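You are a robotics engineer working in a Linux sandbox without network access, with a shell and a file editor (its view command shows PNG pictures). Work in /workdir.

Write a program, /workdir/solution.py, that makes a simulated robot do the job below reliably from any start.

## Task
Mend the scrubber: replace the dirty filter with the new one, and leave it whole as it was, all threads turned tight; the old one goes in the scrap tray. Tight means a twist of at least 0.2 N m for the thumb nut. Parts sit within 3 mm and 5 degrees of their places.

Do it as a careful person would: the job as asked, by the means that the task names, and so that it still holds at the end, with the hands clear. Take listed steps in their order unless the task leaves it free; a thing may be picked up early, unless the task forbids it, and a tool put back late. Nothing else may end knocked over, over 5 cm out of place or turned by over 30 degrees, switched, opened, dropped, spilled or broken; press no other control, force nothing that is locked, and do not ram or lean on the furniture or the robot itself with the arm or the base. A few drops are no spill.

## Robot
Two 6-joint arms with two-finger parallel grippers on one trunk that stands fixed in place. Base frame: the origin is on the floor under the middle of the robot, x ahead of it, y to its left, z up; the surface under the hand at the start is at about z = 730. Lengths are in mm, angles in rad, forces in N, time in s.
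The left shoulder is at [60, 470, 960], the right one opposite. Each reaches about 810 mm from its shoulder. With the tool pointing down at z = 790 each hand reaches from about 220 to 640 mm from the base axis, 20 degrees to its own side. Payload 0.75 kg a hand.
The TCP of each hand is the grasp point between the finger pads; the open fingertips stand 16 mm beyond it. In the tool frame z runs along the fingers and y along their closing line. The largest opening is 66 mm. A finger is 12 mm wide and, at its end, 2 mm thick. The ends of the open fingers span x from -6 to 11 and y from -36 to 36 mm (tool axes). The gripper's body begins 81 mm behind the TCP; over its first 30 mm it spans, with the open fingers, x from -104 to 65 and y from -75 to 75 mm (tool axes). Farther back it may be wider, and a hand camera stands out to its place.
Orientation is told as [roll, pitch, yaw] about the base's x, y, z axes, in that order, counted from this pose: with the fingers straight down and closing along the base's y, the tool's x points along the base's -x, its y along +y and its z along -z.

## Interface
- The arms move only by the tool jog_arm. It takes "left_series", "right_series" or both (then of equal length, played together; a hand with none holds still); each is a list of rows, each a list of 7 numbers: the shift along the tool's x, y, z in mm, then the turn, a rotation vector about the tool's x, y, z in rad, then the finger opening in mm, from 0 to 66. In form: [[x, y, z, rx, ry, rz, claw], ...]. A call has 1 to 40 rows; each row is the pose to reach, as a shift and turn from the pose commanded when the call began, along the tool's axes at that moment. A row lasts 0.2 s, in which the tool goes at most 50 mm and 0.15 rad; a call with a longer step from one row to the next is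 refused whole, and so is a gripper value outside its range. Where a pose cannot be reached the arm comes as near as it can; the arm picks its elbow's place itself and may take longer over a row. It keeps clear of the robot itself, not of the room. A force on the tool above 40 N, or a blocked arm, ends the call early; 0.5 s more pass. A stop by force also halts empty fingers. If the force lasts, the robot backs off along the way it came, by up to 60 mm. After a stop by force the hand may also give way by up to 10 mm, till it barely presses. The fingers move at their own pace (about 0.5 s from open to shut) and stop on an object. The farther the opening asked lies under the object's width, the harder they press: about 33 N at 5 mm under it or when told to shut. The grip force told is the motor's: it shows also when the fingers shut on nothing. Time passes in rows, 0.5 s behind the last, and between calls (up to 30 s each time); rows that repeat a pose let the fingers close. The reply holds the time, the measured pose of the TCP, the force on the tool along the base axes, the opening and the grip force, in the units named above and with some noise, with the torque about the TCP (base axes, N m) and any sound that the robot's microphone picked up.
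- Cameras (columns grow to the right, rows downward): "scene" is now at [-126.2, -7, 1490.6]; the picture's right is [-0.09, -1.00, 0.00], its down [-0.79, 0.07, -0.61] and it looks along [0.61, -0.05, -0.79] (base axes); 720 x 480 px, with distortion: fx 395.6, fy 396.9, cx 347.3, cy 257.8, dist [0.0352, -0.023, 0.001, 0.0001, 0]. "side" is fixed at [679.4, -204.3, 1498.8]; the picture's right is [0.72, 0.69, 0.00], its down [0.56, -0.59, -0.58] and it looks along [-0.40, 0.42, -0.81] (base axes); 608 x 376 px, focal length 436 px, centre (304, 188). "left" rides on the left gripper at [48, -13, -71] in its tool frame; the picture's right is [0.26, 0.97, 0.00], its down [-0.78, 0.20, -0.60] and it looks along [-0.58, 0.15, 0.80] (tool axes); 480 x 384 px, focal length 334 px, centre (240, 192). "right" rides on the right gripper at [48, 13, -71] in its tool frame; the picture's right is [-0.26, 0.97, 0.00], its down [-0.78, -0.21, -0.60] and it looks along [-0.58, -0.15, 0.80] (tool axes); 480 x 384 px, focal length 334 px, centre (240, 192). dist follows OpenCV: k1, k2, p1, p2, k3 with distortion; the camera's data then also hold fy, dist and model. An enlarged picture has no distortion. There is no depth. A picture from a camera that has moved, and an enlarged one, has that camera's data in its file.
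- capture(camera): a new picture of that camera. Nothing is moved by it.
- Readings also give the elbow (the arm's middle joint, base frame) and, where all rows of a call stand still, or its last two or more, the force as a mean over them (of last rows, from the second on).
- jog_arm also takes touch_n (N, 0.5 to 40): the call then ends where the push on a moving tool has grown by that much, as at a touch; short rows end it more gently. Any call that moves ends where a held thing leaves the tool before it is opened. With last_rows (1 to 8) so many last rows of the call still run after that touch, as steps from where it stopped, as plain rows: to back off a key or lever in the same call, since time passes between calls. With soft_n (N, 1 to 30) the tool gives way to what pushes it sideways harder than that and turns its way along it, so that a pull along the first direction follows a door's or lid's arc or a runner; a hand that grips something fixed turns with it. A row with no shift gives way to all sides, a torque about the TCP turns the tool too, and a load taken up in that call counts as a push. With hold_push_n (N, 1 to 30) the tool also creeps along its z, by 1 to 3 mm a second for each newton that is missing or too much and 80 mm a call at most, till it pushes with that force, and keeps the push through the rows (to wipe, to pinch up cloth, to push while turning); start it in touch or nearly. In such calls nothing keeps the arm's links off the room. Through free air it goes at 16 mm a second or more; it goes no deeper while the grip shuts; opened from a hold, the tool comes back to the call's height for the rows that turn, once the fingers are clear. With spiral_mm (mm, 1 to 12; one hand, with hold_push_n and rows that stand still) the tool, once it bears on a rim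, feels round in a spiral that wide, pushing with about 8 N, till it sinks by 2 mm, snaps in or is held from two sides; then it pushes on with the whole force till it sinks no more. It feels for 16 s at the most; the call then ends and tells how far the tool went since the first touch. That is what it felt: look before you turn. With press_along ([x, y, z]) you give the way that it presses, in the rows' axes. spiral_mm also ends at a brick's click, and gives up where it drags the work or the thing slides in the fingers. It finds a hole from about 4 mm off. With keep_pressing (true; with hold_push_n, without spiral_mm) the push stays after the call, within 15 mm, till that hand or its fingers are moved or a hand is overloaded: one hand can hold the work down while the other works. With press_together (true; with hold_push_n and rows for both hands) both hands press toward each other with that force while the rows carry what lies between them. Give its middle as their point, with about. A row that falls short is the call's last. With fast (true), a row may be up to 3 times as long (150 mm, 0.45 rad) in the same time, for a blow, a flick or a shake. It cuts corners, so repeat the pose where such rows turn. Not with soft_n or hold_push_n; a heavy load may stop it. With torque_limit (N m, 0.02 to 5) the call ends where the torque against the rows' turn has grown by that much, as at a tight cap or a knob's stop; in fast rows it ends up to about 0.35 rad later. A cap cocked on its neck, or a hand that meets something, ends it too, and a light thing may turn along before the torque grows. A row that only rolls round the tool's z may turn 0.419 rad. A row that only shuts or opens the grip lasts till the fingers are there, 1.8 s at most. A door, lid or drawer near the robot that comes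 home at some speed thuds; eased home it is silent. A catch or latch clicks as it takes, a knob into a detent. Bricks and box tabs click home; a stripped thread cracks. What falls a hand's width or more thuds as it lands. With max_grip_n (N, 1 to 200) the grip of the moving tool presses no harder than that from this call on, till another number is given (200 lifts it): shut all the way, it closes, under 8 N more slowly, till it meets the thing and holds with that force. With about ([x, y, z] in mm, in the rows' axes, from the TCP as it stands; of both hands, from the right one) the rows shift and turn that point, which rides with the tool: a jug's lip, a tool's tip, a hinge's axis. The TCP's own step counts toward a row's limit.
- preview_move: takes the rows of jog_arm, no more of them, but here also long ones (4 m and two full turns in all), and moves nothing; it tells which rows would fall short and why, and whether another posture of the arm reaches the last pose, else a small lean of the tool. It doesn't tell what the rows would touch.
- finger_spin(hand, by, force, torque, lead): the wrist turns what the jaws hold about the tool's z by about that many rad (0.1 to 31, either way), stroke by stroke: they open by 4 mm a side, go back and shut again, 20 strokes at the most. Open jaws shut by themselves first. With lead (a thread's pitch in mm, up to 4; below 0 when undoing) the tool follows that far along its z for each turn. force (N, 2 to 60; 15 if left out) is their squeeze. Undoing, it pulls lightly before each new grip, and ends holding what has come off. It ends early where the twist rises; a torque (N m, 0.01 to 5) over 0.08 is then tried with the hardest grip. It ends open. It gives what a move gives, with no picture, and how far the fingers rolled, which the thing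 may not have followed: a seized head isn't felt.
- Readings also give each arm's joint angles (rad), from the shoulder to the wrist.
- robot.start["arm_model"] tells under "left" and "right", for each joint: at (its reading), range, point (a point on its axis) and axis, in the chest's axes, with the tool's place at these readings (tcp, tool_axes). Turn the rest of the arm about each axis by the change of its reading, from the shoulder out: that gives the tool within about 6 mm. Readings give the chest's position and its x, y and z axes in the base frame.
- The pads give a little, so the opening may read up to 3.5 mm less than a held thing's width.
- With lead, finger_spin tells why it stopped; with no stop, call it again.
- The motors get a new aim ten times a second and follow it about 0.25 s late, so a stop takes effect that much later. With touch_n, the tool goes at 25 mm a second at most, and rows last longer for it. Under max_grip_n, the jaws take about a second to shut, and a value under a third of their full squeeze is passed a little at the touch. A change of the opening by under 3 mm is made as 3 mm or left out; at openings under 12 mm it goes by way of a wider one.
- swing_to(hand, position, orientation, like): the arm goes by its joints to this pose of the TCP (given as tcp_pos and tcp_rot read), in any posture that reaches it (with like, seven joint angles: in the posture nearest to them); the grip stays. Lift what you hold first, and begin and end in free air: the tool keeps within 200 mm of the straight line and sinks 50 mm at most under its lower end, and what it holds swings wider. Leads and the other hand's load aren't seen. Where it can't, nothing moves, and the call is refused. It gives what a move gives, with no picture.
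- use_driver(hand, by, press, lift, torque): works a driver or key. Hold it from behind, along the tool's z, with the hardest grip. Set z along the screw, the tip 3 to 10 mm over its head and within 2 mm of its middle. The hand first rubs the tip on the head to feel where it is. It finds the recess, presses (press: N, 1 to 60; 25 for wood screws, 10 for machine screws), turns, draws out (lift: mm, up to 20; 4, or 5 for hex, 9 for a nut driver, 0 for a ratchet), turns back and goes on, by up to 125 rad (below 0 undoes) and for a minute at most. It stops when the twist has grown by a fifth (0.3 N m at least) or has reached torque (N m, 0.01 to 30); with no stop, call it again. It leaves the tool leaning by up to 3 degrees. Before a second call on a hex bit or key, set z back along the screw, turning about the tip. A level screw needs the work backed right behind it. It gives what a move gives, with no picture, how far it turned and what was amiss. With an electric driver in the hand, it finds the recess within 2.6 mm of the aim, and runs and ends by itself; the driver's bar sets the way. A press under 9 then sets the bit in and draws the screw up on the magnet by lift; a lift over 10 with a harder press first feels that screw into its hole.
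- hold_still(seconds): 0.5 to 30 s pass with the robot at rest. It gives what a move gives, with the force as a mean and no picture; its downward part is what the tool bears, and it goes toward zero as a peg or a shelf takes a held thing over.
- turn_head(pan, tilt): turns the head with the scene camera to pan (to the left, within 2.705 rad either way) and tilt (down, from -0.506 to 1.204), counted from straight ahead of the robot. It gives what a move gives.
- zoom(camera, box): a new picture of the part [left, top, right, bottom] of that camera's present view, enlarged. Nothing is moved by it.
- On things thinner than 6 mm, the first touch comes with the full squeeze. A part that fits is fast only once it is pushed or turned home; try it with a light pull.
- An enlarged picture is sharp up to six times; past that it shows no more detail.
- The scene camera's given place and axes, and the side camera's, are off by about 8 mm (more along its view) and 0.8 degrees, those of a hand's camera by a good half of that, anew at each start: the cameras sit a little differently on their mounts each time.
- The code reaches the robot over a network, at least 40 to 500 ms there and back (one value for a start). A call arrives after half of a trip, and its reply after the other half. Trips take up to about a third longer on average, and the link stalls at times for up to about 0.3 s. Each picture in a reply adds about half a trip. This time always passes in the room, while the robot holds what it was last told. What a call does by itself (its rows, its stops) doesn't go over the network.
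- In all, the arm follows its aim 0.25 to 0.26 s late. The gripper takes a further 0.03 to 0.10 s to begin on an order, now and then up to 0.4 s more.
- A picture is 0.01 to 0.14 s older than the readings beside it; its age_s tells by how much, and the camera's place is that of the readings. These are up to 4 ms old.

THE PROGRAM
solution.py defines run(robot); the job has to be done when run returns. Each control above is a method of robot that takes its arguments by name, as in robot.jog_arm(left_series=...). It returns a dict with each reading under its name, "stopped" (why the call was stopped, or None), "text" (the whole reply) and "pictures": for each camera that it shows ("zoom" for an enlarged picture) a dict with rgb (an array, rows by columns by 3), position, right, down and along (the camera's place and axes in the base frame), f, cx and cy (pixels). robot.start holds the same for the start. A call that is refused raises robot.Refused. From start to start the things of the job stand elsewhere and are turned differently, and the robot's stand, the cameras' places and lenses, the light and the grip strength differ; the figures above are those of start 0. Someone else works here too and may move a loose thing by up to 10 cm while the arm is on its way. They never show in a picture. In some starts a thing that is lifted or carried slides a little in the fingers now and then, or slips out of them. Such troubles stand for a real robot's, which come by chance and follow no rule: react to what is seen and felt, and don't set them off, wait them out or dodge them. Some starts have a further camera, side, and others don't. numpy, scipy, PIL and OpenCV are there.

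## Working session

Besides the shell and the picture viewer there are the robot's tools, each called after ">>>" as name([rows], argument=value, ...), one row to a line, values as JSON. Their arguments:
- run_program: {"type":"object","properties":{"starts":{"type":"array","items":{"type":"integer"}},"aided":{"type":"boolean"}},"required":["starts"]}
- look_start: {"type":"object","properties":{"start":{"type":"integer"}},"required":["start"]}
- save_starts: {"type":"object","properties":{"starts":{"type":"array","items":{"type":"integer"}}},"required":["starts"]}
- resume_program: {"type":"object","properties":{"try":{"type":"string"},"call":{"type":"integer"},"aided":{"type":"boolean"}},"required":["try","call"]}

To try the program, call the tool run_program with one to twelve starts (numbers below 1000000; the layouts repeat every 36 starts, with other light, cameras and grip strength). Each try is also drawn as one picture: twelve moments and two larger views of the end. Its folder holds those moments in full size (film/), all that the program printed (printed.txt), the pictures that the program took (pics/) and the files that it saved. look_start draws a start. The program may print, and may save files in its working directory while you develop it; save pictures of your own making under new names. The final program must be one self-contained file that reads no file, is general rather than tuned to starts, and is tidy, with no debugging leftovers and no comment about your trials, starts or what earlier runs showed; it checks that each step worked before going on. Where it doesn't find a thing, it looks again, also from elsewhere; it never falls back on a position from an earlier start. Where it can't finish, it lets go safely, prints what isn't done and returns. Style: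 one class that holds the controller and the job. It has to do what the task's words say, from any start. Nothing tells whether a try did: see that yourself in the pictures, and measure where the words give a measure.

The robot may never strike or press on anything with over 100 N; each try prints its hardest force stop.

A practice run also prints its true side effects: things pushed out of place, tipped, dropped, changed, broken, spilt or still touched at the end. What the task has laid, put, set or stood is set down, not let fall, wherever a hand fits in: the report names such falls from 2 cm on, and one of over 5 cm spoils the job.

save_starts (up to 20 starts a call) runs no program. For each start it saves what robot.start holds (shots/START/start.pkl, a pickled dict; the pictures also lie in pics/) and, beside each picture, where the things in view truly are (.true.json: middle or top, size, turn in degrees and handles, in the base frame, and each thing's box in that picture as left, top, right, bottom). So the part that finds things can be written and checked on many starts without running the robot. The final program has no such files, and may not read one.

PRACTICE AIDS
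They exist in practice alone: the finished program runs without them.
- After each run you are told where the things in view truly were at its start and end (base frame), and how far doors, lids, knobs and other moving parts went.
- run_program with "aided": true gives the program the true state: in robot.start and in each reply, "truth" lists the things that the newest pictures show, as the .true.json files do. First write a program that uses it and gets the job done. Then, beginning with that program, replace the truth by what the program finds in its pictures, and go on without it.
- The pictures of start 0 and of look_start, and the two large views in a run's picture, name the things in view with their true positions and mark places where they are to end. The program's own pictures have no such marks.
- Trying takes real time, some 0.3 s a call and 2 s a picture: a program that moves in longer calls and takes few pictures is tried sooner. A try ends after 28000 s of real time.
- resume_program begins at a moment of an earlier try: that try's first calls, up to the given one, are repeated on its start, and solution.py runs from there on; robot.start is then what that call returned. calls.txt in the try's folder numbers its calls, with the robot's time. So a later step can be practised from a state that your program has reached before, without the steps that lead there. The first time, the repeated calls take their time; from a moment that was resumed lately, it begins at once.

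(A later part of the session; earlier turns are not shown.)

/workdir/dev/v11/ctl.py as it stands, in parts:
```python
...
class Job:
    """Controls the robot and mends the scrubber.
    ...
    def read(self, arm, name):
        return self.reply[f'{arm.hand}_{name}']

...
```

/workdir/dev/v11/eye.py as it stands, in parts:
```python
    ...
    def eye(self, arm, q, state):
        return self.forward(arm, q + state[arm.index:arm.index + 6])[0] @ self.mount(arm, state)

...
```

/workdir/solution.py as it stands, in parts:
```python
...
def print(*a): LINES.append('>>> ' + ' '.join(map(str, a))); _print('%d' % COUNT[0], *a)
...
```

```bash
cd /workdir/dev; cat eye.py
```

```text
    # The eyes

    def mount(self, arm, state=None):
        return nudged(arm.mount, (self.state if state is None else state)[arm.index + 6:arm.index + 12])

    def eye(self, arm, q, state):
        return self.forward(arm, q + state[arm.index:arm.index + 6])[0] @ self.mount(arm, state)

    def masked(self, picture, *clouds):
        """A copy of the picture without the parts that these clouds of points (camera's frame) cover."""
        mask = np.zeros(picture['rgb'].shape[:2], np.uint8)
        for cloud in clouds:
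            cv2.fillConvexPoly(mask, cv2.convexHull(pixels(picture, cloud).astype(np.int32)), 1)
        mask = cv2.dilate(mask, np.ones((7, 7), np.uint8)) > 0
        return {**picture, 'mask': mask | picture.get('mask', False), 'field': None}

    def snap(self, arm):
        """A picture of a hand's camera, with the joint readings at it and the fingers masked."""
        picture = dict(self.call('capture', camera=arm.hand)['pictures'][arm.hand])
        picture['q'] = self.joints_for(arm, camera_of(picture) @ inv(arm.told_mount), arm.q, 0.002)
        picture['eye'] = self.eye(arm, picture['q'], self.state)
        fingers = [np.vstack([finger_corners(self.read(arm, 'finger_gap'), side, back) for back in (0, 60)]) for side in (-1, 1)]
        return self.masked(picture, *(apply(inv(arm.mount), finger) for finger in fingers))

    def past_load(self, arm, picture):
        return self.masked(picture, apply(inv(self.mount(arm)) @ arm.held, skin(arm.load))) if arm.load else picture

    def overview(self, camera, plane, half_sides):
        """An enlarged picture of a level area, from the scene camera or the side camera."""
        whole = self.scene if camera == 'scene' else self.robot.start['pictures'][camera]
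        corners = np.array([(x * half_sides[0], y * half_sides[1], z) for x in (-1, 1) for y in (-1, 1) for z in (0, 60)])
        uv = np.clip(pixels(whole, apply(inv(camera_of(whole)) @ plane, corners)), 0, whole['rgb'].shape[1::-1])
        box = [int(edge) for edge in (*uv.min(0), *uv.max(0))]
        picture = dict(self.call('zoom', camera=camera, box=box)['pictures']['zoom'])
        picture['eye'] = shift(*self.camera_shifts.get(camera, ())) @ camera_of(picture)
        return picture

    def view(self, arm, pose, height, swing=0.0):
        """Brings a hand's camera to look at a place, from the side of the arm's shoulder but for the swing."""
        self.rest(self.right if arm is self.left else self.left)
        if not arm.load:
            arm.gap = WIDE
        way = pose[:2, 3] - arm.points[0, :2]
        yaw, back = np.arctan2(way[1], way[0]) + swing, max(30, np.linalg.norm(way) - 560)
        x, y = pose[:2, 3] - back * np.array([np.cos(yaw), np.sin(yaw)])
        self.travel(arm, hanging(yaw, (max(x, TRUNK + 50), y, self.state[26] + height)))

    def shape_of(self, thing):
        if thing is not self.scrubber:
            return thing.shape
        solids, marks, z = list(thing.shape['solids']), thing.shape['marks'], self.stack_top([])
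        for layer in self.layers:
            solids += [(*solid[:4], solid[4] + z, solid[5] + z) for solid in layer.shape['solids']]
            marks, z = [(*layer.window, layer.height + z)], z + layer.height
        for nut in self.nuts:
            if nut.stud:
                solids += [(nut.stud, *solid[1:4], solid[4] + z + nut.rise, solid[5] + z + nut.rise) for solid in nut.shape['solids']]
                marks = marks + [(nut.stud, *mark[1:4], mark[4] + z + nut.rise) for mark in nut.shape['marks']]
        solids += [(*disc(3, x), z, STUD_TOP - 1) for x in (-STUD, STUD) if x not in [nut.stud for nut in self.nuts]]
        return dict(solids=solids, marks=marks)

    def stack_top(self, layers):
        return self.scrubber.shape['solids'][-1][5] + sum(layer.height for layer in layers)

    def on_stack(self, x=0.0, z=0.0):
        return self.scrubber.pose @ shift(x, 0, self.stack_top(self.layers) + z)

    def note_scrubber(self, state):
        self.state, self.scrubber.pose = state, level(state[27], state[24:27])

    def sight(self, arm, picture=None):
        """Finds the scrubber as it should be, and learns its place and the arm's errors; tells whether it was there."""
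        picture = self.past_load(arm, picture or self.snap(arm))
        drift, stretched = np.zeros(len(self.state)), abs(arm.q - arm.sighted)[1:3].max()
        drift[arm.index:arm.index + 6], drift[24:] = 0.0006 + 0.01 * stretched * np.array([0, 1, 1, 0, 0.5, 0]), (0.5, 0.5, 0, 0.005)
        arm.sighted = arm.q
        self.doubt += np.diag(drift ** 2)

        def expected(state):
            return inv(self.eye(arm, picture['q'], state)) @ level(state[27], state[24:27])

        def slopes(state):
            pose = expected(state)
            return np.array([misfit(expected(state + 1e-4 * unit), pose) for unit in np.eye(len(state))]).T / 1e-4

        guess, slope = expected(self.state), slopes(self.state)
        axes = np.kron(np.eye(2), guess[:3, :3])
        spread = np.sqrt(np.diag(axes.T @ slope @ self.doubt @ slope.T @ axes)) + np.repeat([1.5, 0.008], 3)
        if spread[:2].max() > 15 and self.fan in self.layers:
            guess[:3, 3] = coloured_spots(picture, guess, (130, 130), self.scrubber, 1)[0][1][:3, 3]
            spread = np.minimum(spread, (8, 8, 14, 1, 1, 1))
        fit = locate(picture, guess, self.shape_of(self.scrubber), spread, self.scrubber.share + 0.15)
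        noise = 4 * inv(fit.firmness + np.eye(6) * 1e-3) + np.diag(np.repeat([0.3, 0.003], 3) ** 2)
        state = self.state
        for _ in range(3):
            slope = slopes(state)
            error, weight = misfit(fit.pose, expected(state)) + slope @ (state - self.state), inv(slope @ self.doubt @ slope.T + noise)
            gain = self.doubt @ slope.T @ weight
            state = self.state + gain @ error
        if fit.share < self.scrubber.share or surprise(error, weight) > 50:
            return False
        if fit.share < 0.6 and spread[3:].max() < 0.03 and not self.seat_checked:
            share, pose = self.stance(arm, picture)
            if share > fit.share + 0.08 and not self.seated(pose):
                return False
        self.doubt -= gain @ slope @ self.doubt
        self.note_scrubber(state)
        return True

    def stance(self, arm, picture):
        """How well the scrubber is seen and its pose, which may be off its seat."""
        fit = locate(self.past_load(arm, picture), inv(picture['eye']) @ self.scrubber.pose, self.shape_of(self.scrubber),
                     (5, 5, 5, 0.06, 0.05, 0.08), 0.72)
        return fit.share, picture['eye'] @ fit.pose

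    def seated(self, pose):
        return tilt_of(pose) < 0.04 and pose[2, 3] < self.state[26] + 4

    def sight_again(self):
        """Looks at the scrubber from other sides, ready to find it shifted or off its seat; tells whether it is as it should be."""
        arm = self.left
        for swing in (0, 1.2, -1.2) * 2:
            self.view(arm, self.scrubber.pose, 150, swing)
            picture = self.snap(arm)
            share, pose = self.stance(arm, picture)
            if share > 0.55 and not self.seated(pose):
                self.reseat(pose)
            elif self.sight(arm, picture):
                self.seat_checked = True
                return True
            else:
                self.doubt[24:, 24:] += np.diag([3, 3, 0, 0.03]) ** 2
        return False

    def sightings(self, picture, thing, pose, spreads, insist=True):
        """The fits of a thing near this pose that can be trusted: their merits, the places under them and how it lies there."""
        guess, quarters = inv(picture['eye']) @ pose, quarters_of(pose)
        share, rest = max(thing.share, 0.45 * thing.lost), lying(thing, quarters)
        for spread in spreads:
            spread = (*spread[:5], 0.001 if thing.round else spread[5])
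            fit = locate(picture, guess, thing.shape, spread, insist * (share + 0.1))
            plain = thing is self.tray or quarters == 1 or thing.round and not thing.lost and fit.share > 0.5
            if (fit.share > share and np.square(misfit(inv(guess) @ fit.pose, np.eye(4)) / spread)[:5].sum() < 22
                    and (plain or has_colour(picture, fit.pose @ inv(rest), thing))):
                merit = fit.share - 0.2 * spread[3] + thing.lost * telltale_merit(picture, fit.pose, thing)
                yield merit, picture['eye'] @ fit.pose @ inv(rest), rest

    def look(self, arm, thing, *spreads):
        """Finds a loose thing near its noted pose with a hand's camera; tells whether it was there. A lost one may be overturned."""
        picture = self.snap(arm)
        if thing is self.tray and self.old.pose is not None:
            picture = self.masked(picture, apply(inv(picture['eye']) @ self.old.pose, skin(self.old)))
        fits = list(self.sightings(picture, thing, thing.pose, spreads))
        if thing.lost and thing.telltale:
            fits += self.sightings(picture, thing, thing.pose @ lying(thing, 2) @ level(np.pi), spreads)
        if thing.lost and thing.round and not fits and thing.pose[2, 3] < self.state[26] + 6:
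            for yaw in np.arange(0, 6.2, np.pi / 6):
                fits += self.sightings(picture, thing, thing.pose @ level(yaw) @ lying(thing, 1), [(3, 7, 7, 0.15, 0.03)], False)
        thing.lost = not fits
        if fits:
            _, place, rest = max(fits, key=lambda entry: entry[0])
            if tilt_of(place) < 0.04:
                place = level(yaw_of(place), place[:3, 3])
            if thing.round and abs(place[2, 3] - self.state[26]) < 5 and not self.in_tray(place, 0):
                place = at_height(thing, place, picture['eye'], (place[2, 3] + 2 * self.state[26]) / 3)
            thing.pose = place @ rest
        return not thing.lost

    def check_hold(self, arm, picture=None, depth_doubt=3):
        """Measures how the hand holds its load; tells whether the load could be made out."""
        picture, thing = picture or self.snap(arm), arm.load
        for slack in (1, 3):
            spread = np.array((2, 1, depth_doubt, 0.02, 0.06, 0.001) if thing.round else (4, 1.2, depth_doubt, 0.03, 0.06, 0.03))
            fit = locate(picture, inv(self.mount(arm)) @ arm.held, thing.shape, spread * (slack, 1, slack, 1, slack, 1))
            if fit.share > thing.share:
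                arm.held = self.mount(arm) @ fit.pose
                return True
        self.grip(arm, 0)
        return False

    def nut_rise(self, nut):
        """How far the nut on its stud is seen to stand over the fan, or None."""
        picture = self.snap(self.left)
        if not self.sight(self.left, picture):
            share, pose = self.stance(self.left, picture)
            self.expect(share > 0.3 and self.seated(pose), 'the scrubber has shifted')
        seat = inv(picture['eye']) @ self.on_stack(nut.stud)
        fit = locate(picture, seat @ shift(z=nut.rise), nut.shape, (0.8, 0.8, 2.5, 0.01, 0.01, 0.001))
        return (inv(seat) @ fit.pose)[2, 3] if fit.share > nut.share else None

    def spots(self, picture, thing, plane, half_sides):
        """Poses on a level area where the picture seems to show the thing, the likeliest first."""
        eye, found = picture['eye'], []
        for other in self.things:
            if other not in (thing, self.tray) and other.pose is not None and not other.lost and thing is not self.scrubber:
                for *rim, low, top in self.shape_of(other)['solids']:
                    cloud = apply(other.pose, np.vstack([ring(*rim, z, 8.0)[:, :3] for z in (low, top)]))
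                    if cloud[:, 2].max() > plane[2, 3] + 6:
                        picture = self.masked(picture, apply(inv(eye), cloud))
        for score, pose in coloured_spots(picture, inv(eye) @ plane, half_sides, thing):
            if score > 0.12:
                fit = locate(picture, pose, self.shape_of(thing), (4, 4, 1, 0.005, 0.005, 0.001 if thing.round else 0.08))
                found.append(SimpleNamespace(pose=level(yaw_of(eye @ fit.pose), (eye @ fit.pose)[:3, 3]), merit=score * fit.share))
        for spot in found:
            if thing.pose is not None and np.cos(yaw_of(spot.pose) - yaw_of(thing.pose)) < 0:
                spot.pose = spot.pose @ level(np.pi)
        return sorted(found, key=lambda spot: -spot.merit)

    def find_scrubber(self):
        """Finds the scrubber on the table, and learns the errors of both arms by it."""
        area, doubt = (shift(430, 40, self.state[26]), (250, 400)), self.doubt.copy()
        for camera, pan in (('scene', 0.05), ('side', 0.05), ('scene', 0.45), ('scene', -0.35)):
            if camera not in self.robot.start['pictures']:
                continue
            self.call('turn_head', pan=pan, tilt=0.95)
            self.scene = self.call('capture', camera='scene')['pictures']['scene']
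            for spot in self.spots(self.overview(camera, *area), self.scrubber, *area):
                if spot.merit < 0.13:
                    continue
                self.doubt = doubt.copy()
                self.note_scrubber(np.r_[np.zeros(24), spot.pose[:2, 3], area[0][2, 3], wrapped(yaw_of(spot.pose) + np.pi / 2, np.pi) - np.pi / 2])
                if self.survey(self.left, (1.8, 190), (0.3, 150), (-1.3, 140)) >= 2:
                    if self.survey(self.right, (0.4, 200), (-0.3, 170)) < 2:
                        self.survey(self.right, (1.0, 170), (0, 220))
                    return
                self.rest(self.left)
        raise RuntimeError('the scrubber was not found')

    def tune_cameras(self):
        """Learns by the scrubber how far off the fixed cameras are."""
        for camera, picture in self.overviews():
            for spot in self.spots(picture, self.scrubber, *self.board())[:1]:
                if np.linalg.norm(off := (self.scrubber.pose - spot.pose)[:3, 3]) < 45:
                    self.camera_shifts[camera] = off

    def survey(self, arm, *views):
        """Sights the scrubber from several sides and heights; tells how often it was seen."""
        seen = 0
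        for swing, height in views:
            self.view(arm, self.scrubber.pose, height, swing)
            seen += self.sight(arm)
        return seen

    def board(self):
        """The middle and the half sides of the part of the board that lies before the leaflet."""
        return self.scrubber.pose @ shift(y=-65), (240, 210)

    def glance(self, *things):
        """Notes where the scene camera now sees these things; those that it does not see keep their places."""
        picture = self.overview('scene', *self.board())
        for thing in things:
            spots = self.spots(picture, thing, *self.board())
            if spots and spots[0].merit > 0.17:
                thing.pose, thing.lost = spots[0].pose, False

    def overviews(self):
        """The fixed cameras and their pictures of the board, with the hands out of the way."""
        self.rest_both()
        for camera in ('scene', 'side'):
            if camera in self.robot.start['pictures']:
                yield camera, self.overview(camera, *self.board())

    def outlooks(self, last):
        """Pictures of the board: from the fixed cameras, then from the hands round the last known place and all over."""
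        yield from [picture for _, picture in self.overviews()]
        views = [(last, swing) for swing in (0, 1.5, -1.5) if last is not None]
        for x, y in ((-130, -170), (0, -170), (130, -170), (130, -70), (130, 40), (0, 60), (-130, 40), (-130, -70), (0, -70)):
            views += [(self.scrubber.pose @ shift(x, y), swing) for swing in (0, 1.5)]
        for place, swing in views:
            self.view(self.nearest_arm(place), place, 220, swing)
            yield self.snap(self.nearest_arm(place))

    def nearest_arm(self, pose):
        left, right = (np.linalg.norm(pose[:2, 3] - arm.points[0, :2]) for arm in self.arms)
        return self.left if left < max(right, 620) else self.right

    def search_studs(self, part):
        """Looks for a lost layer on the studs and on their tips; tells whether it was there."""
        for rise in (0, STUD_TOP - self.stack_top(self.layers)):
            part.pose = self.on_stack(z=rise)
            if self.confirm(self.left, part, 160):
                x, y, z = (inv(self.on_stack()) @ part.pose)[:3, 3]
                if np.hypot(x, y) < 4 and abs(z + 1) < 5:
                    part.pose = None
                    self.layers.append(part)
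                if z > -6:
                    return True
        part.lost = True
        return False

    def search_fan(self, nut):
        """Looks from three sides for a lost nut on the fan: on a stud, flat or leaning; tells whether it was there."""
        pictures, places = [], []
        for swing in (0, 1.2, -1.2):
            self.view(self.left, self.scrubber.pose, 150, swing)
            pictures.append(self.snap(self.left))
            for spot in self.spots(pictures[-1], nut, self.on_stack(), (50, 32))[:1 + (not swing)]:
                if all(np.linalg.norm((spot.pose - place)[:2, 3]) > 6 for place in places):
                    places.append(spot.pose)
        guesses = [self.on_stack(x, THREAD) for x in (-STUD, STUD) if x not in [other.stud for other in self.nuts]]
        guesses += [place @ level(yaw) @ lying(nut, quarters) for place in places for quarters in np.linspace(0, 2, 7)
                    for yaw in np.arange(0, 6.2 if quarters % 2 else 0.1, np.pi / 6)]
        for merit, pose in sorted((agreement(pictures, nut, guess) for guess in guesses), key=lambda entry: -entry[0]):
            x, y, z = (inv(self.on_stack()) @ pose)[:3, 3]
            if merit > 0.48 and z > -6 and all(np.hypot(x - other.stud, y) > 15 for other in self.nuts if other.stud):
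                break
        else:
            return False
        nut.pose, nut.lost = pose @ level(np.arctan2(-pose[2, 1], -pose[2, 0])), False
        if np.hypot(abs(x) - STUD, y) < 3 and z < THREAD + 1.5 and tilt_of(pose) < 0.15:
            nut.pose, nut.stud, nut.rise = None, int(np.sign(x)) * STUD, THREAD if z > THREAD - 1.5 else max(z - 1, 0)
        return True

    def confirm(self, arm, thing, height):
        """Whether a lost thing is seen near its noted pose from two sides."""
        for swing, spread in ((0, FAR), (1.0, NEAR)):
            self.view(arm, thing.pose, height, swing)
            thing.lost = True
            if not self.look(arm, thing, spread, ASKEW):
                return False
        return True

    def search(self, thing):
        """Finds a thing that is not where it was noted."""
        last = thing.pose
        if last is not None and last[2, 3] > self.state[26] + 20 and np.linalg.norm(last[:2, 3] - self.state[24:26]) < 90:
            if self.search_fan(thing) if thing.round else self.search_studs(thing):
                return
        for picture in self.outlooks(last):
            for spot in self.spots(picture, thing, *self.board())[:2]:
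                thing.pose = spot.pose
                if self.confirm(self.nearest_arm(spot.pose), thing, 110):
                    return
        raise RuntimeError(f'the {thing.name} was not found')
```

```bash
cd /workdir/dev; sed -n 1,300p job.py
```

```text
    # Room for the hands

    def room(self, points, skip):
        """How far these points keep from the robot, the leaflet, what is beside the board and all things but one."""
        local = apply(inv(self.scrubber.pose), points)
        x, y, z = local.T
        gaps = [np.maximum(points[:, 0] - TRUNK, points[:, 2] - 866), 0.8 * (148 + 0.72 * z - y),
                np.maximum(285 - abs(x), z - 77), np.maximum(beyond(local, *BRACKETS), z - 8)]
        for thing in self.things:
            if thing is not skip and thing.pose is not None and not thing.lost:
                local = apply(inv(thing.pose), points)
                for *rim, _, top in self.shape_of(thing)['solids']:
                    aside = abs(beyond(local, *rim) + 1.5) - 1.5 if thing is self.tray else beyond(local, *rim)
                    gaps.append(np.maximum(aside, 2.5 * (local[:, 2] - top)))
        return np.min(gaps)

    def opening(self, thing):
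        return min(thing.width + 15, WIDE)

    def hold_for(self, thing, lean=0.0, along=0.0, quarters=0):
        """The tool's pose, in the thing's frame, that grips it as it lies; an overturned layer is taken by one end."""
        leaning = hanging(0) @ frame(turn([0, lean - quarters * np.pi / 2, 0]))
        if quarters:
            return shift(0 if thing.round else -34, 0, 7.5) @ leaning @ shift(-3, 0, 7.5 - 2.5 * quarters - TIP)
        return shift(along, 0, thing.height - thing.depth) @ leaning @ shift(0 if thing.round else -3, 0, -TIP)

    def plan_grasp(self, thing):
        """Chooses the arm, the lean and the hold for a loose thing, and turns its noted pose to face that hand.

        The scrubber's own layers keep their way round where they can. What the right hand has passed on goes to the left.
        """
        quarters = quarters_of(thing.pose)
        turns = [level(yaw) for yaw in np.arange(0, 0.1 if quarters == 1 else 6.2, np.pi / 4 if thing.round else np.pi)]
        hand, plans = hand_points(self.opening(thing)), []
        ways = [(lean, arm) for lean in (SLANT,) * bool(quarters) + (0, 0.15, -0.15, 0.3, -0.3, 0.45, 0.6) for arm in self.arms]
        if thing.passed_on:
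            ways.sort(key=lambda way: way[1] is self.right)

        def awkwardness(arm, goal):
            return abs(self.posture(arm, goal)[5]) + 0.3 * max(12 - self.room(apply(goal, hand), thing), 0)

        for lean, arm in ways:
            poses = [thing.pose @ turned for turned in turns]
            if thing not in (self.fan, self.cartridge):
                poses.sort(key=lambda pose: awkwardness(arm, pose @ self.hold_for(thing, lean, 0, quarters)))
            for pose in poses:
                for along in (CENTRED,) if thing.round or quarters else (0, -14, 14):
                    hold = self.hold_for(thing, lean, along, quarters)
                    cost = self.shortfall(arm, pose @ hold) + 3 * max(4 - self.room(apply(pose @ hold, hand), thing), 0)
                    if cost == 0:
                        thing.pose = pose
                        return arm, lean, hold
                    plans.append((cost + 10 * abs(lean), pose, (arm, lean, hold)))
        _, thing.pose, plan = min(plans, key=lambda entry: entry[0])
        return plan

    def reach_of(self, pose):
        return np.linalg.norm(pose[:2, 3] - self.left.points[0, :2])

    def free_place(self, arm, blocked):
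        """A free place on the board for the hand's load, near to its wish and within the left hand's reach.

        An overturned load is set down as far toward upright as the hand can lean, with room for the next grip.
        """
        thing, points, hold = arm.load, grid(180, 195, 7.5).reshape(-1, 3), inv(arm.held)
        lean = wrapped(np.arctan2(-hold[0, 2], -hold[2, 2]) + 1) - 1
        quarters = int(np.clip(np.ceil((-1.15 - lean) / (np.pi / 2)), 0, 2))
        holds = [hold] + [self.hold_for(thing, SLANT, 0, quarters)] * bool(quarters)
        hands = np.vstack([apply(pose, hand_points(self.opening(thing))) for pose in holds])
        least, best = 900, None
        for away, *point in sorted((np.linalg.norm(point[:2] - thing.wish), *point) for point in points if point[1] < 60):
            for cost, yaw in enumerate((0.5, 1, 0, -0.5) + (0.25, 0.75, -0.25, -0.75) * bool(lean < -0.5)):
                place = self.scrubber.pose @ level(yaw * np.pi, point) @ lying(thing, quarters)
                body, cost = apply(place, skin(thing)), cost + away + 4 * max(self.reach_of(place) - 580, 0)
                if (cost > least or self.reach_of(place) > 650 or body[:, 0].min() < TRUNK + 29
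                        or apply(inv(self.scrubber.pose), body)[:, 1].min() < -215 or self.in_tray(place, -20)
                        or any(np.linalg.norm((place - other)[:2, 3]) < 60 for other in blocked)):
                    continue
                cost += 60 * max(16 - self.room(body, thing), 0)
                if cost < least:
                    cost += 60 * max(10 - self.room(apply(place, hands), thing), 0)
                if cost < least:
                    cost += 15 * sum(self.shortfall(arm, place @ pose) for pose in holds)
                if cost < least:
                    least, best = cost, place
            if away > least:
                break
        if best is None:
            raise RuntimeError(f'there is no room for the {thing.name}')
        return best

    def in_tray(self, pose, margin):
        return self.tray.pose is not None and beyond((inv(self.tray.pose) @ pose)[:3, 3], *self.tray.face) < -margin

    # Taking and leaving

    def expect(self, done, otherwise):
        if not done:
            raise InterruptedError(otherwise)

    def open_for(self, arm, thing):
        arm.gap = arm.opening = self.opening(thing)

    def close_on(self, arm, thing, pose):
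        """Grips the thing that stands at this pose and takes it as the hand's load."""
        self.expect(abs(self.grip(arm, 0) + 1 - thing.width) < 4, f'the fingers did not close on the {thing.name}')
        arm.load, arm.held, thing.pose = thing, inv(self.tool(arm)) @ pose, None

    def load_pose(self, arm):
        return self.tool(arm) @ arm.held

    def pick(self, thing):
        """Takes a loose thing with the hand that suits it best."""
        arm, lean, hold = self.plan_grasp(thing)
        self.rest(self.right if arm is self.left else self.left)
        self.open_for(arm, thing)
        self.travel(arm, shift(*apply(level(yaw_of(thing.pose)), (60 * lean - 30, 0, 65))) @ thing.pose @ hold)
        self.expect(self.look(arm, thing, FAR), f'the {thing.name} is no longer where it was')
        self.settle(arm, shift(z=26) @ thing.pose @ hold, 2, 4, 0.03)
        self.expect(self.look(arm, thing, NEAR), f'the {thing.name} is no longer where it was')
        self.settle(arm, shift(z=22) @ thing.pose @ hold, 2, 6, 0.03)
        goal = shift(z=-1.2 * thing.round) @ thing.pose @ hold
        self.move(arm, shift(z=1) @ goal, pace=4, touch_n=25)
        self.expect(self.settle(arm, goal, 1 if thing.round else 1.6, 2.2, 0.03, 0.03), f'the fingers did not come round the {thing.name}')
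        self.close_on(arm, thing, thing.pose)
        self.move(arm, shift(z=15) @ self.tool(arm), pace=5)
        self.check_hold(arm)
        return arm

    def set_down(self, arm, place, anyway=False):
        """Lowers the load onto a place and lets go if the way down was free; tells whether it did."""
        goal = place @ inv(arm.held)
        self.travel(arm, shift(z=34) @ goal)
        self.check_hold(arm)
        goal = place @ inv(arm.held)
        self.settle(arm, shift(z=30) @ goal, 3, 6, 0.04)
        for depth, leeway in ((5, 3.5), (11, 6), (0, 6)):
            if depth and self.reply['stopped']:
                continue
            self.lower(arm, shift(z=-depth) @ goal)
            if anyway or (self.load_pose(arm) - place)[2, 3] < leeway:
                self.let_go(arm)
                return True
        self.move(arm, shift(z=50) @ goal, pace=8)
        return False

    def let_go(self, arm):
        self.bear(arm, 0.5)
        self.open_for(arm, self.release(arm))
        self.grip(arm, arm.gap)
        self.move(arm, shift(z=34) @ self.tool(arm), pace=7)

    def set_aside(self, arm):
        """Sets the load down on a free place of the board; an overturned one is taken anew until it is upright."""
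        thing, blocked = arm.load, []
        for _ in range(6):
            arm = self.take(thing)
            thing.passed_on = arm is self.right
            self.glance(self.tray, *[self.new] * (self.new is not thing and self.new not in self.layers))
            place = self.free_place(arm, blocked)
            if not self.set_down(arm, place):
                blocked.append(place)
                continue
            self.expect(self.look(arm, thing, NEAR), f'the {thing.name} is not where it was set down')
            if not quarters_of(thing.pose):
                return
        raise RuntimeError(f'the {thing.name} could not be set down upright')

    def scrap(self, arm):
        """Lays the load in the middle of the scrap tray."""
        thing = arm.load
        self.glance(self.tray)
        if self.tray.lost or self.tray.pose is None:
            self.search(self.tray)
        places = [self.tray.pose @ level(yaw, (0, 0, 4)) for yaw in (0, np.pi)]
        place = min(places, key=lambda place: self.shortfall(arm, place @ inv(arm.held)) + abs(self.posture(arm, place @ inv(arm.held))[5]))
        if not self.set_down(arm, place):
            self.tray.lost = True
            raise InterruptedError('something is in the way in the scrap tray')
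        self.expect(self.look(arm, thing, NEAR), f'the {thing.name} is not where it was set down')
        if not self.look(arm, self.tray, FAR):
            self.search(self.tray)
        self.expect(self.in_tray(thing.pose, 25) and tilt_of(thing.pose) < 0.1, f'the {thing.name} does not lie in the scrap tray')

    # The layers

    def reseat(self, pose):
        """Lifts the scrubber, which has ridden up on its brackets, and sets it back: a corner, a long edge, then the rest."""
        arm, hold = self.left, hanging(0, (-22, 0, 22 + TIP))
        if arm.load:
            self.set_aside(arm)
        self.open_for(arm, self.fan)
        self.travel(arm, pose @ shift(z=100) @ hold)
        self.settle(arm, pose @ shift(z=70) @ hold, 1.5, 4)
        self.move(arm, pose @ shift(z=2) @ hold, pace=5, touch_n=25)
        self.settle(arm, pose @ hold, 1.5, 3)
        if abs(self.grip(arm, 0) + 1 - self.fan.width) < 4:
            hold[:3, 3] = (inv(pose) @ self.tool(arm))[:3, 3] * (1, 0, 1)

            def tipped(gap, z, angles=(0.095, -0.07, 0.025)):
                corner = shift(*FLANGE)
                return self.scrubber.pose @ inv(corner) @ frame(turn(angles), (gap, gap, z)) @ corner @ hold

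            self.lift(arm, self.tool(arm)[2, 3] + 14)
            self.settle(arm, tipped(4, 12), 1.2, 3)
            self.dab(arm, tipped(4, 0), 4, 0.008)
            self.move(arm, tipped(-7, -4), tipped(-7, -4, (0.095, 0, 0.025)), tipped(-7, -4, (0.095, 0, -0.02)),
                      tipped(-6, -4, (0, 0, -0.01)), tipped(0, -3, (0, 0, 0)), pace=1.5, pressing=True)
        self.bear(arm, 0.3)
        self.grip(arm, arm.opening)
        self.move(arm, shift(z=100) @ self.tool(arm), pace=6)

    def take_off(self, part):
        """Draws the top layer off the studs."""
        arm, hold = self.left, self.hold_for(part)
        self.rest(self.right)
        self.open_for(arm, part)
        tips = STUD_TOP - self.stack_top(self.layers)
        self.travel(arm, self.on_stack(z=tips + 36 - part.height) @ hold)
        self.sight(arm)
        self.settle(arm, self.on_stack(z=20 - part.height) @ hold, 1.5, 4, 0.02)
        if not self.sight(arm):
            self.expect(not self.sight_again(), 'the scrubber has shifted')
            raise RuntimeError('the scrubber does not look as it should')
        self.settle(arm, self.on_stack(z=-part.height) @ hold, 1.0, 2)
        self.close_on(arm, part, self.on_stack(z=-part.height))
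        self.layers.pop()
        self.check_hold(arm)
        self.draw_off(arm)
        self.check_hold(arm)
        return arm

    def height_on_studs(self, arm):
        return (inv(self.on_stack()) @ self.load_pose(arm))[2, 3]

    def shift_on_studs(self, arm):
        return complex(*(inv(self.on_stack()) @ self.load_pose(arm))[:2, 3])

    def draw_off(self, arm):
        """Lifts the layer in the hand along the studs until it is over their tips."""
        for _ in range(10):
            height = self.height_on_studs(arm)
            if height > STUD_TOP - self.stack_top(self.layers) + 6:
                return
            self.move(arm, self.on_stack(z=height + 14) @ inv(arm.held), pace=3)
        raise InterruptedError(f'the {arm.load.name} does not come off the studs')

    def sits_well(self, arm):
        """Whether the left hand holds its load straight and deep enough to fit it."""
        thing = arm.load
        off = self.hold_for(thing) @ arm.held
        return arm is self.left and tilt_of(off) < 0.1 and thing.depth + off[2, 3] > 2.5 and (not thing.round or abs(off[0, 3]) < 4)

    def put_on(self, arm):
        """Finds the studs with the layer in the hand and slides it down them, easing it sideways where it catches."""
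        part, tips = arm.load, STUD_TOP - self.stack_top(self.layers)

        def goal(z, aside=0j):
            return self.on_stack(z=z) @ shift(aside.real, aside.imag) @ inv(arm.held)

        self.travel(arm, goal(tips + 22))
        for aside in self.stud_shift + DABS:
            self.expect(self.check_hold(arm) and self.sits_well(arm), f'the {part.name} has slid in the fingers')
            self.dab(arm, goal(tips, aside), 12, 0.006)
            if self.height_on_studs(arm) < tips - 4:
                break
            self.lift(arm, goal(tips + 8)[2, 3])
        else:
            self.set_aside(arm)
            self.sight_again()
            raise InterruptedError(f'the {part.name} did not find the studs')
        aside = entered = self.shift_on_studs(arm)
        for _ in range(9):
            before = self.height_on_studs(arm)
            self.lower(arm, goal(max(before - 22, -8), aside))
            if 1.5 < self.height_on_studs(arm) < before - 14:
                continue
            self.check_hold(arm)
            if self.height_on_studs(arm) < 3:
                break
            aside -= 0.6 * (self.shift_on_studs(arm) - entered)
            self.lift(arm, self.tool(arm)[2, 3] + 5)
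        else:
            self.draw_off(arm)
            raise InterruptedError(f'the {part.name} sticks on the studs')
        self.stud_shift = (self.stud_shift + entered) / 3
        self.let_go(arm)
        self.layers.append(part)
        if not (self.sight(arm) or self.sight_again()):
            self.layers.pop().lost = True
            raise InterruptedError(f'the {part.name} does not sit on the stack')
        part.pose = None

    # The nuts

    def over_nut(self, x, rise, reading, along=0.0):
        """The left tool's pose that grips a nut on a stud while the last joint has this reading."""
        pose = self.on_stack(x, rise) @ self.hold_for(self.nuts[0])
        return pose @ level(self.posture(self.left, pose)[5] - reading) @ shift(x=-along)
```

```bash
cd /workdir/dev; sed -n 301,600p job.py
```

```text
    def reach_nut(self, nut, reading):
        """Brings the open left hand over a nut that is on its stud."""
        arm = self.left
        self.rest(self.right)
        self.open_for(arm, nut)
        self.travel(arm, self.over_nut(nut.stud, nut.rise + 32, reading))
        self.sight(arm)
        self.settle(arm, self.over_nut(nut.stud, nut.rise + 14, reading), 2, 4)
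        if not self.sight(arm):
            self.expect(not self.sight_again(), 'the scrubber has shifted')
            raise RuntimeError('the scrubber does not look as it should')
        if self.nut_rise(nut) is None:
            nut.pose, nut.stud, nut.lost = self.on_stack(nut.stud), None, True
            raise InterruptedError(f'the {nut.name} is not on its stud')

    def grip_nut(self, nut, along):
        """Comes down round the nut, grips it above the fan and well within the pads, and bears on it to keep the scrubber down."""
        arm = self.left
        for _ in range(6):
            self.bear(arm, 0.6)
            self.expect(self.settle(arm, self.over_nut(nut.stud, max(nut.rise - 1, 0.3), arm.q[5], along), 1.1, 2.5, 0.1),
                        f'the hand did not come round the {nut.name}')
            self.bear(arm, 0.5)
            closed = abs(self.grip(arm, 0) + 0.5 - nut.width) < 3
            x, _, height = (inv(self.tool(arm)) @ self.on_stack(nut.stud))[:3, 3] - (along, 0, TIP)
            if closed and (nut.rise == THREAD or abs(x) < 2.2 and 2 < height < nut.rise + 9.5):
                return self.bear(arm, PRESS)
            self.expect(closed or height > nut.rise + 9.5, f'the fingers did not close on the {nut.name}')
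            self.grip(arm, self.opening(nut))
        raise InterruptedError(f'the {nut.name} does not come to the middle of the pads')

    def twirl(self, nut, to, **options):
        """Turns the gripped nut until the last joint has this reading, and keeps count of its turns."""
        arm, start = self.left, self.left.q[5]
        try:
            self.roll(arm, to, **options)
        finally:
            nut.rise = np.clip(nut.rise + (arm.q[5] - start) * PITCH / (2 * np.pi), 0, THREAD)

    def stroke(self, nut, rise, **options):
        """Turns a loose nut toward this height, as far as the wrist goes."""
        self.grip_nut(nut, CENTRED)
        self.twirl(nut, np.clip(self.left.q[5] + (rise - nut.rise) * 2 * np.pi / PITCH, -STROKE, STROKE), **options)

    def turn_back(self, nut, reading):
        """Opens, turns back well clear of the fan, and tells how high the nut is seen to stand."""
        arm = self.left
        if (arm.aim - arm.q)[1] > 0.9 * PLAY[1]:
            self.bear(arm, 0.5)
        self.grip(arm, self.opening(nut))
        self.lift(arm, self.over_nut(nut.stud, nut.rise + 7, reading)[2, 3])
        self.roll(arm, reading)
        rise = self.nut_rise(nut)
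        self.expect(rise is not None, f'the {nut.name} is not seen on its stud')
        nut.rise = np.clip(np.clip(nut.rise, rise - 2.6, rise + 2.6), 0, THREAD)
        return rise

    def loosen(self, nut):
        self.grip_nut(nut, DEEP)
        self.twirl(nut, 0.9 - STROKE)
        if self.read(self.left, 'moment')[2] < -0.16:
            nut.rise = 0.0

    def unscrew(self, nut):
        """Turns a nut off its stud and keeps it in the hand; the fingers stay shut after a stroke that may have freed it."""
        self.reach_nut(nut, -STROKE)
        for _ in range(20):
            if nut.rise < 0.1:
                self.loosen(nut)
            elif nut.rise < THREAD - 0.5:
                self.stroke(nut, THREAD - 0.35)
            else:
                self.stroke(nut, THREAD + 1)
                if self.lift_off(nut):
                    return self.left
            self.turn_back(nut, -STROKE)
        raise InterruptedError(f'the {nut.name} does not come off')

    def lift_off(self, nut):
        """Lifts the gripped nut from its stud, and puts it back if the scrubber comes along; tells whether it came alone."""
        arm, x = self.left, nut.stud
        self.expect(abs(self.grip(arm, 0) + 1 - nut.width) < 4, f'the fingers lost the {nut.name}')
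        tool = self.tool(arm)
        arm.load, arm.held, nut.stud = nut, inv(tool) @ level(yaw_of(tool), self.on_stack(x, THREAD)[:3, 3]), None
        self.lift(arm, tool[2, 3] + 9)
        picture = self.snap(arm)
        self.check_hold(arm, picture)
        share, pose = self.stance(arm, picture)
        risen, along = (self.tool(arm) - tool)[2, 3], apply(inv(self.scrubber.pose) @ pose, (x, 0, STUD_TOP))[2] - STUD_TOP
        if risen > 5 and (share < 0.35 or along < risen / 2):
            return True
        self.lift(arm, tool[2, 3] - 1, -1)
        arm.load, nut.stud, nut.rise = None, x, THREAD - 0.4
        return False

    def start_nut(self, arm, x):
        """Sets the nut in the hand on a stud and gives it its first turn.

        A touch beside the hole tells how deep the nut sits in the fingers. A nut that does not sink is turned back before
        it is lifted, for its thread may have caught all the same.
        """
        nut, tip = arm.load, STUD_TOP - self.stack_top(self.layers)

        def goal(z, aside=0j):
            tool = self.over_nut(x, z, STROKE - 1.1)
            return shift(*(self.on_stack(x, z) - tool @ arm.held)[:3, 3]) @ tool @ shift(aside.real, aside.imag)

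        def measure(depth_doubt):
            picture = self.snap(arm)
            self.expect(self.check_hold(arm, picture, depth_doubt) and self.sits_well(arm), f'the {nut.name} has slid in the fingers')
            self.expect(self.sight(arm, picture), 'the scrubber has shifted')

        def sunk(by):
            measure(0.03)
            *off, rise = (inv(self.on_stack(x)) @ self.load_pose(arm))[:3, 3]
            return by < tip - rise < 6 and np.hypot(*off) < 2.8

        self.travel(arm, goal(35))
        measure(2)
        self.settle(arm, goal(tip + 12), 2, 4)
        measure(2)
        self.dab(arm, goal(tip, 4j), 10, 0.1)
        measure(2)
        self.expect(abs(self.height_on_studs(arm) - tip) < 4, f'the {nut.name} did not meet its stud')
        eye = self.tool(arm) @ self.mount(arm)
        arm.held = inv(self.tool(arm)) @ at_height(nut, self.load_pose(arm), eye, self.on_stack(z=tip)[2, 3])
        for aside in np.r_[0, 0, 0.7 * DABS[:5]]:
            self.lift(arm, self.tool(arm)[2, 3] + 8)
            self.dab(arm, goal(tip, aside), 10, 0.1)
            try:
                if sunk(0.6):
                    self.bear(arm, 1.5)
                    self.roll(arm, -STROKE)
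                    if sunk(1.7):
                        arm.load, nut.stud, nut.rise = None, x, THREAD - 0.7
                        self.turn_back(nut, STROKE)
                        return
            finally:
                if arm.load:
                    self.roll(arm, STROKE)
        raise InterruptedError(f'the {nut.name} did not find its stud')

    def wrench(self, nut):
        """Turns a nut on with the full grip until the fingers slip a little; tells the twist that was reached."""
        arm, twists = self.left, [0, 0]
        self.grip_nut(nut, DEEP)
        gap, height, end = self.read(arm, 'finger_gap'), self.tool(arm)[2, 3], arm.q[5] - 1.8
        while arm.q[5] > end and self.read(arm, 'finger_gap') > gap - 0.7 and self.tool(arm)[2, 3] < height + 3:
            self.play_rows(arm, [level(0.06 if max(twists) > FIRM else 0.2)] * 3)
            arm.aim[5] = arm.q[5]
            twists.append(self.read(arm, 'moment')[2])
            if max(twists[:-1]) <= FIRM < twists[-1]:
                end = arm.q[5] - 0.33
        return np.convolve(twists, np.ones(3) / 3).max()

    def screw_down(self, nut):
        """Runs a started nut down to the fan and turns it tight twice over."""
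        arm, twists, met = self.left, [0], False
        for _ in range(24):
            if nut.rise > 0.15 and not met:
                self.stroke(nut, 0.08, **{'torque_limit': 0.18} if nut.rise < 2 else {})
                met = bool(self.reply['stopped'])
                self.turn_back(nut, STROKE)
                continue
            twist = self.wrench(nut)
            met = twist >= FIRM
            nut.rise = 0.0 if met else max(nut.rise - 0.3, 0)
            rise = self.turn_back(nut, STROKE)
            if not met:
                continue
            if rise > 2.5:
                self.set_aside(self.unscrew(nut))
                raise InterruptedError(f'the {nut.name} bound on its thread')
            twists, nut.rise = sorted(twists + [twist]), 0.0
            if twists[-2] > TIGHT or len(twists) > 4 and twists[-1] > TIGHT:
                self.move(arm, shift(z=30) @ self.tool(arm), pace=7)
                return
        raise RuntimeError(f'the {nut.name} could not be turned tight')

    # The job

    def take(self, thing):
        """The arm that holds the thing, after taking it from wherever it is."""
        for arm in self.arms:
            if arm.load is thing:
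                return arm
        if thing.lost or thing.pose is None and not thing.stud and thing not in self.layers:
            self.search(thing)
        if thing.stud:
            return self.unscrew(thing)
        return self.take_off(thing) if thing in self.layers else self.pick(thing)

    def take_to_fit(self, thing):
        """Gets the thing straight into the left hand, by way of the board where that needs a new grip."""
        for _ in range(4):
            arm = self.take(thing)
            if self.sits_well(arm):
                return arm
            self.set_aside(arm)
        raise InterruptedError(f'the {thing.name} does not sit well in the hand')

    def fasten(self, nut, x):
        if nut.stud:
            self.reach_nut(nut, STROKE)
        else:
            self.start_nut(self.take_to_fit(nut), x)
        self.screw_down(nut)

    def prepare(self):
        self.rest_both()
        self.find_scrubber()
        self.tune_cameras()

    def finish(self):
        for thing in (self.old, self.tray):
            self.view(self.left, self.old.pose, 130)
            if not self.look(self.left, thing, FAR):
                self.search(thing)
        if not self.in_tray(self.old.pose, 25):
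            self.scrap(self.take(self.old))
        if not self.sight_again():
            raise RuntimeError('the scrubber does not look whole')
        self.rest_both()

    def steps(self):
        left, right = self.nuts
        return [('find the scrubber', self.prepare),
                ('take off the left nut', lambda: self.set_aside(self.take(left))),
                ('take off the right nut', lambda: self.set_aside(self.take(right))),
                ('take off the fan', lambda: self.set_aside(self.take(self.fan))),
                ('take off the cartridge', lambda: self.set_aside(self.take(self.cartridge))),
                ('lay the dirty filter in the scrap tray', lambda: self.scrap(self.take(self.old))),
                ('fit the new filter', lambda: self.put_on(self.take_to_fit(self.new))),
                ('fit the cartridge', lambda: self.put_on(self.take_to_fit(self.cartridge))),
                ('fit the fan', lambda: self.put_on(self.take_to_fit(self.fan))),
                ('tighten the left nut', lambda: self.fasten(left, -STUD)),
                ('tighten the right nut', lambda: self.fasten(right, STUD)),
                ('check the work', self.finish)]

    def back_off(self):
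        """Lifts the hands off the work; those without a load first let go of what they grip."""
        for arm in self.arms:
            if self.tool(arm)[2, 3] < self.state[26] + 135:
                if not arm.load and self.read(arm, 'finger_gap') > 20:
                    self.grip(arm, arm.opening)
                self.move(arm, shift(z=40) @ self.tool(arm), pace=4)

    def attempt(self, step):
        for tries in range(8):
            try:
                if tries:
                    self.back_off()
                    if self.scrubber.pose is not None and self.fan in self.layers:
                        self.expect(self.sight_again(), 'the scrubber is not seen on its seat')
                return step()
            except InterruptedError as trouble:
                print(f'Trying again: {trouble}.')
        raise RuntimeError('it went wrong too often')

    def empty_hands(self):
        for arm in self.arms:
            if arm.load:
                self.set_down(arm, self.free_place(arm, []), anyway=True)

    def give_up(self):
        """Sets down what the hands hold and takes them out of the way."""
        for action in (self.back_off, self.empty_hands, self.rest_both):
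            try:
                action()
            except Exception as trouble:
                print(f'While letting go: {trouble}.')

    def run(self):
        steps = self.steps()
        for index, (_, step) in enumerate(steps):
            try:
                self.attempt(step)
            except Exception as trouble:
                self.give_up()
                print(f'Stopped because {trouble}. Not done: {"; ".join(name for name, _ in steps[index:])}.')
                return
        print('The scrubber has its new filter, both nuts are tight and the dirty filter lies in the scrap tray.')
```

```bash
cd /workdir/dev; cat > head.py <<'EOF'
"""Replaces the scrubber's dirty filter with the new one.

The left hand unscrews both thumb nuts, lifts the fan and the cartridge off the studs, lays the dirty filter in the scrap
tray, stacks the new filter, the cartridge and the fan, and turns both nuts tight. The right hand fetches what lies out of
the left one's reach. Things are found by their colours and measured by their edges. Each sight of the scrubber also
teaches the errors of the arm that looks at it. Lengths are in mm and angles in rad.
"""
EOF
cat > tail.py <<'EOF'


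def run(robot):
    Job(robot).run()
EOF
cat > mkfinal.sh <<'EOF'
#!/bin/bash
cd /workdir/dev; cat head.py see.py cat.py ctl.py eye.py job.py tail.py > ../solution.py; python -c "import ast;ast.parse(open('../solution.py').read())"; md5sum ../solution.py; wc ../solution.py
EOF
chmod +x mkfinal.sh; ./mkfinal.sh; cp ../solution.py v11/final.py; cd ..; python -c "
import solution; print(solution.run)"; grep -n "truth\|open(\|pickle" solution.py; ls runs | tail -15; ls runs/034_start*/ | head -30
```

```text
b3f1fb7cbc3c0aab4a83f8707a7868e4  ../solution.py
 1633 10438 84447 ../solution.py
<function run at 0x7f08c7e5a200>
033_start174
033_start175
033_start176
034_start10
034_start12
034_start13
034_start14
034_start16
034_start3
034_start4
034_start5
034_start6
034_start7
034_start8
034_start9
runs/034_start10/:
calls.txt
ck_0_0.pkl
ck_10_171.pkl
ck_1_19.pkl
ck_2_29.pkl
ck_3_57.pkl
ck_4_68.pkl
ck_5_91.pkl
ck_6_102.pkl
ck_7_122.pkl
ck_8_133.pkl
ck_9_159.pkl
film
film.png
log.pkl
pics
printed.txt
solution.py
trace.txt

runs/034_start12/:
calls.txt
ck_0_0.pkl
ck_1_19.pkl
ck_2_141.pkl
ck_3_156.pkl
ck_4_160.pkl
ck_5_180.pkl
ck_6_238.pkl
```

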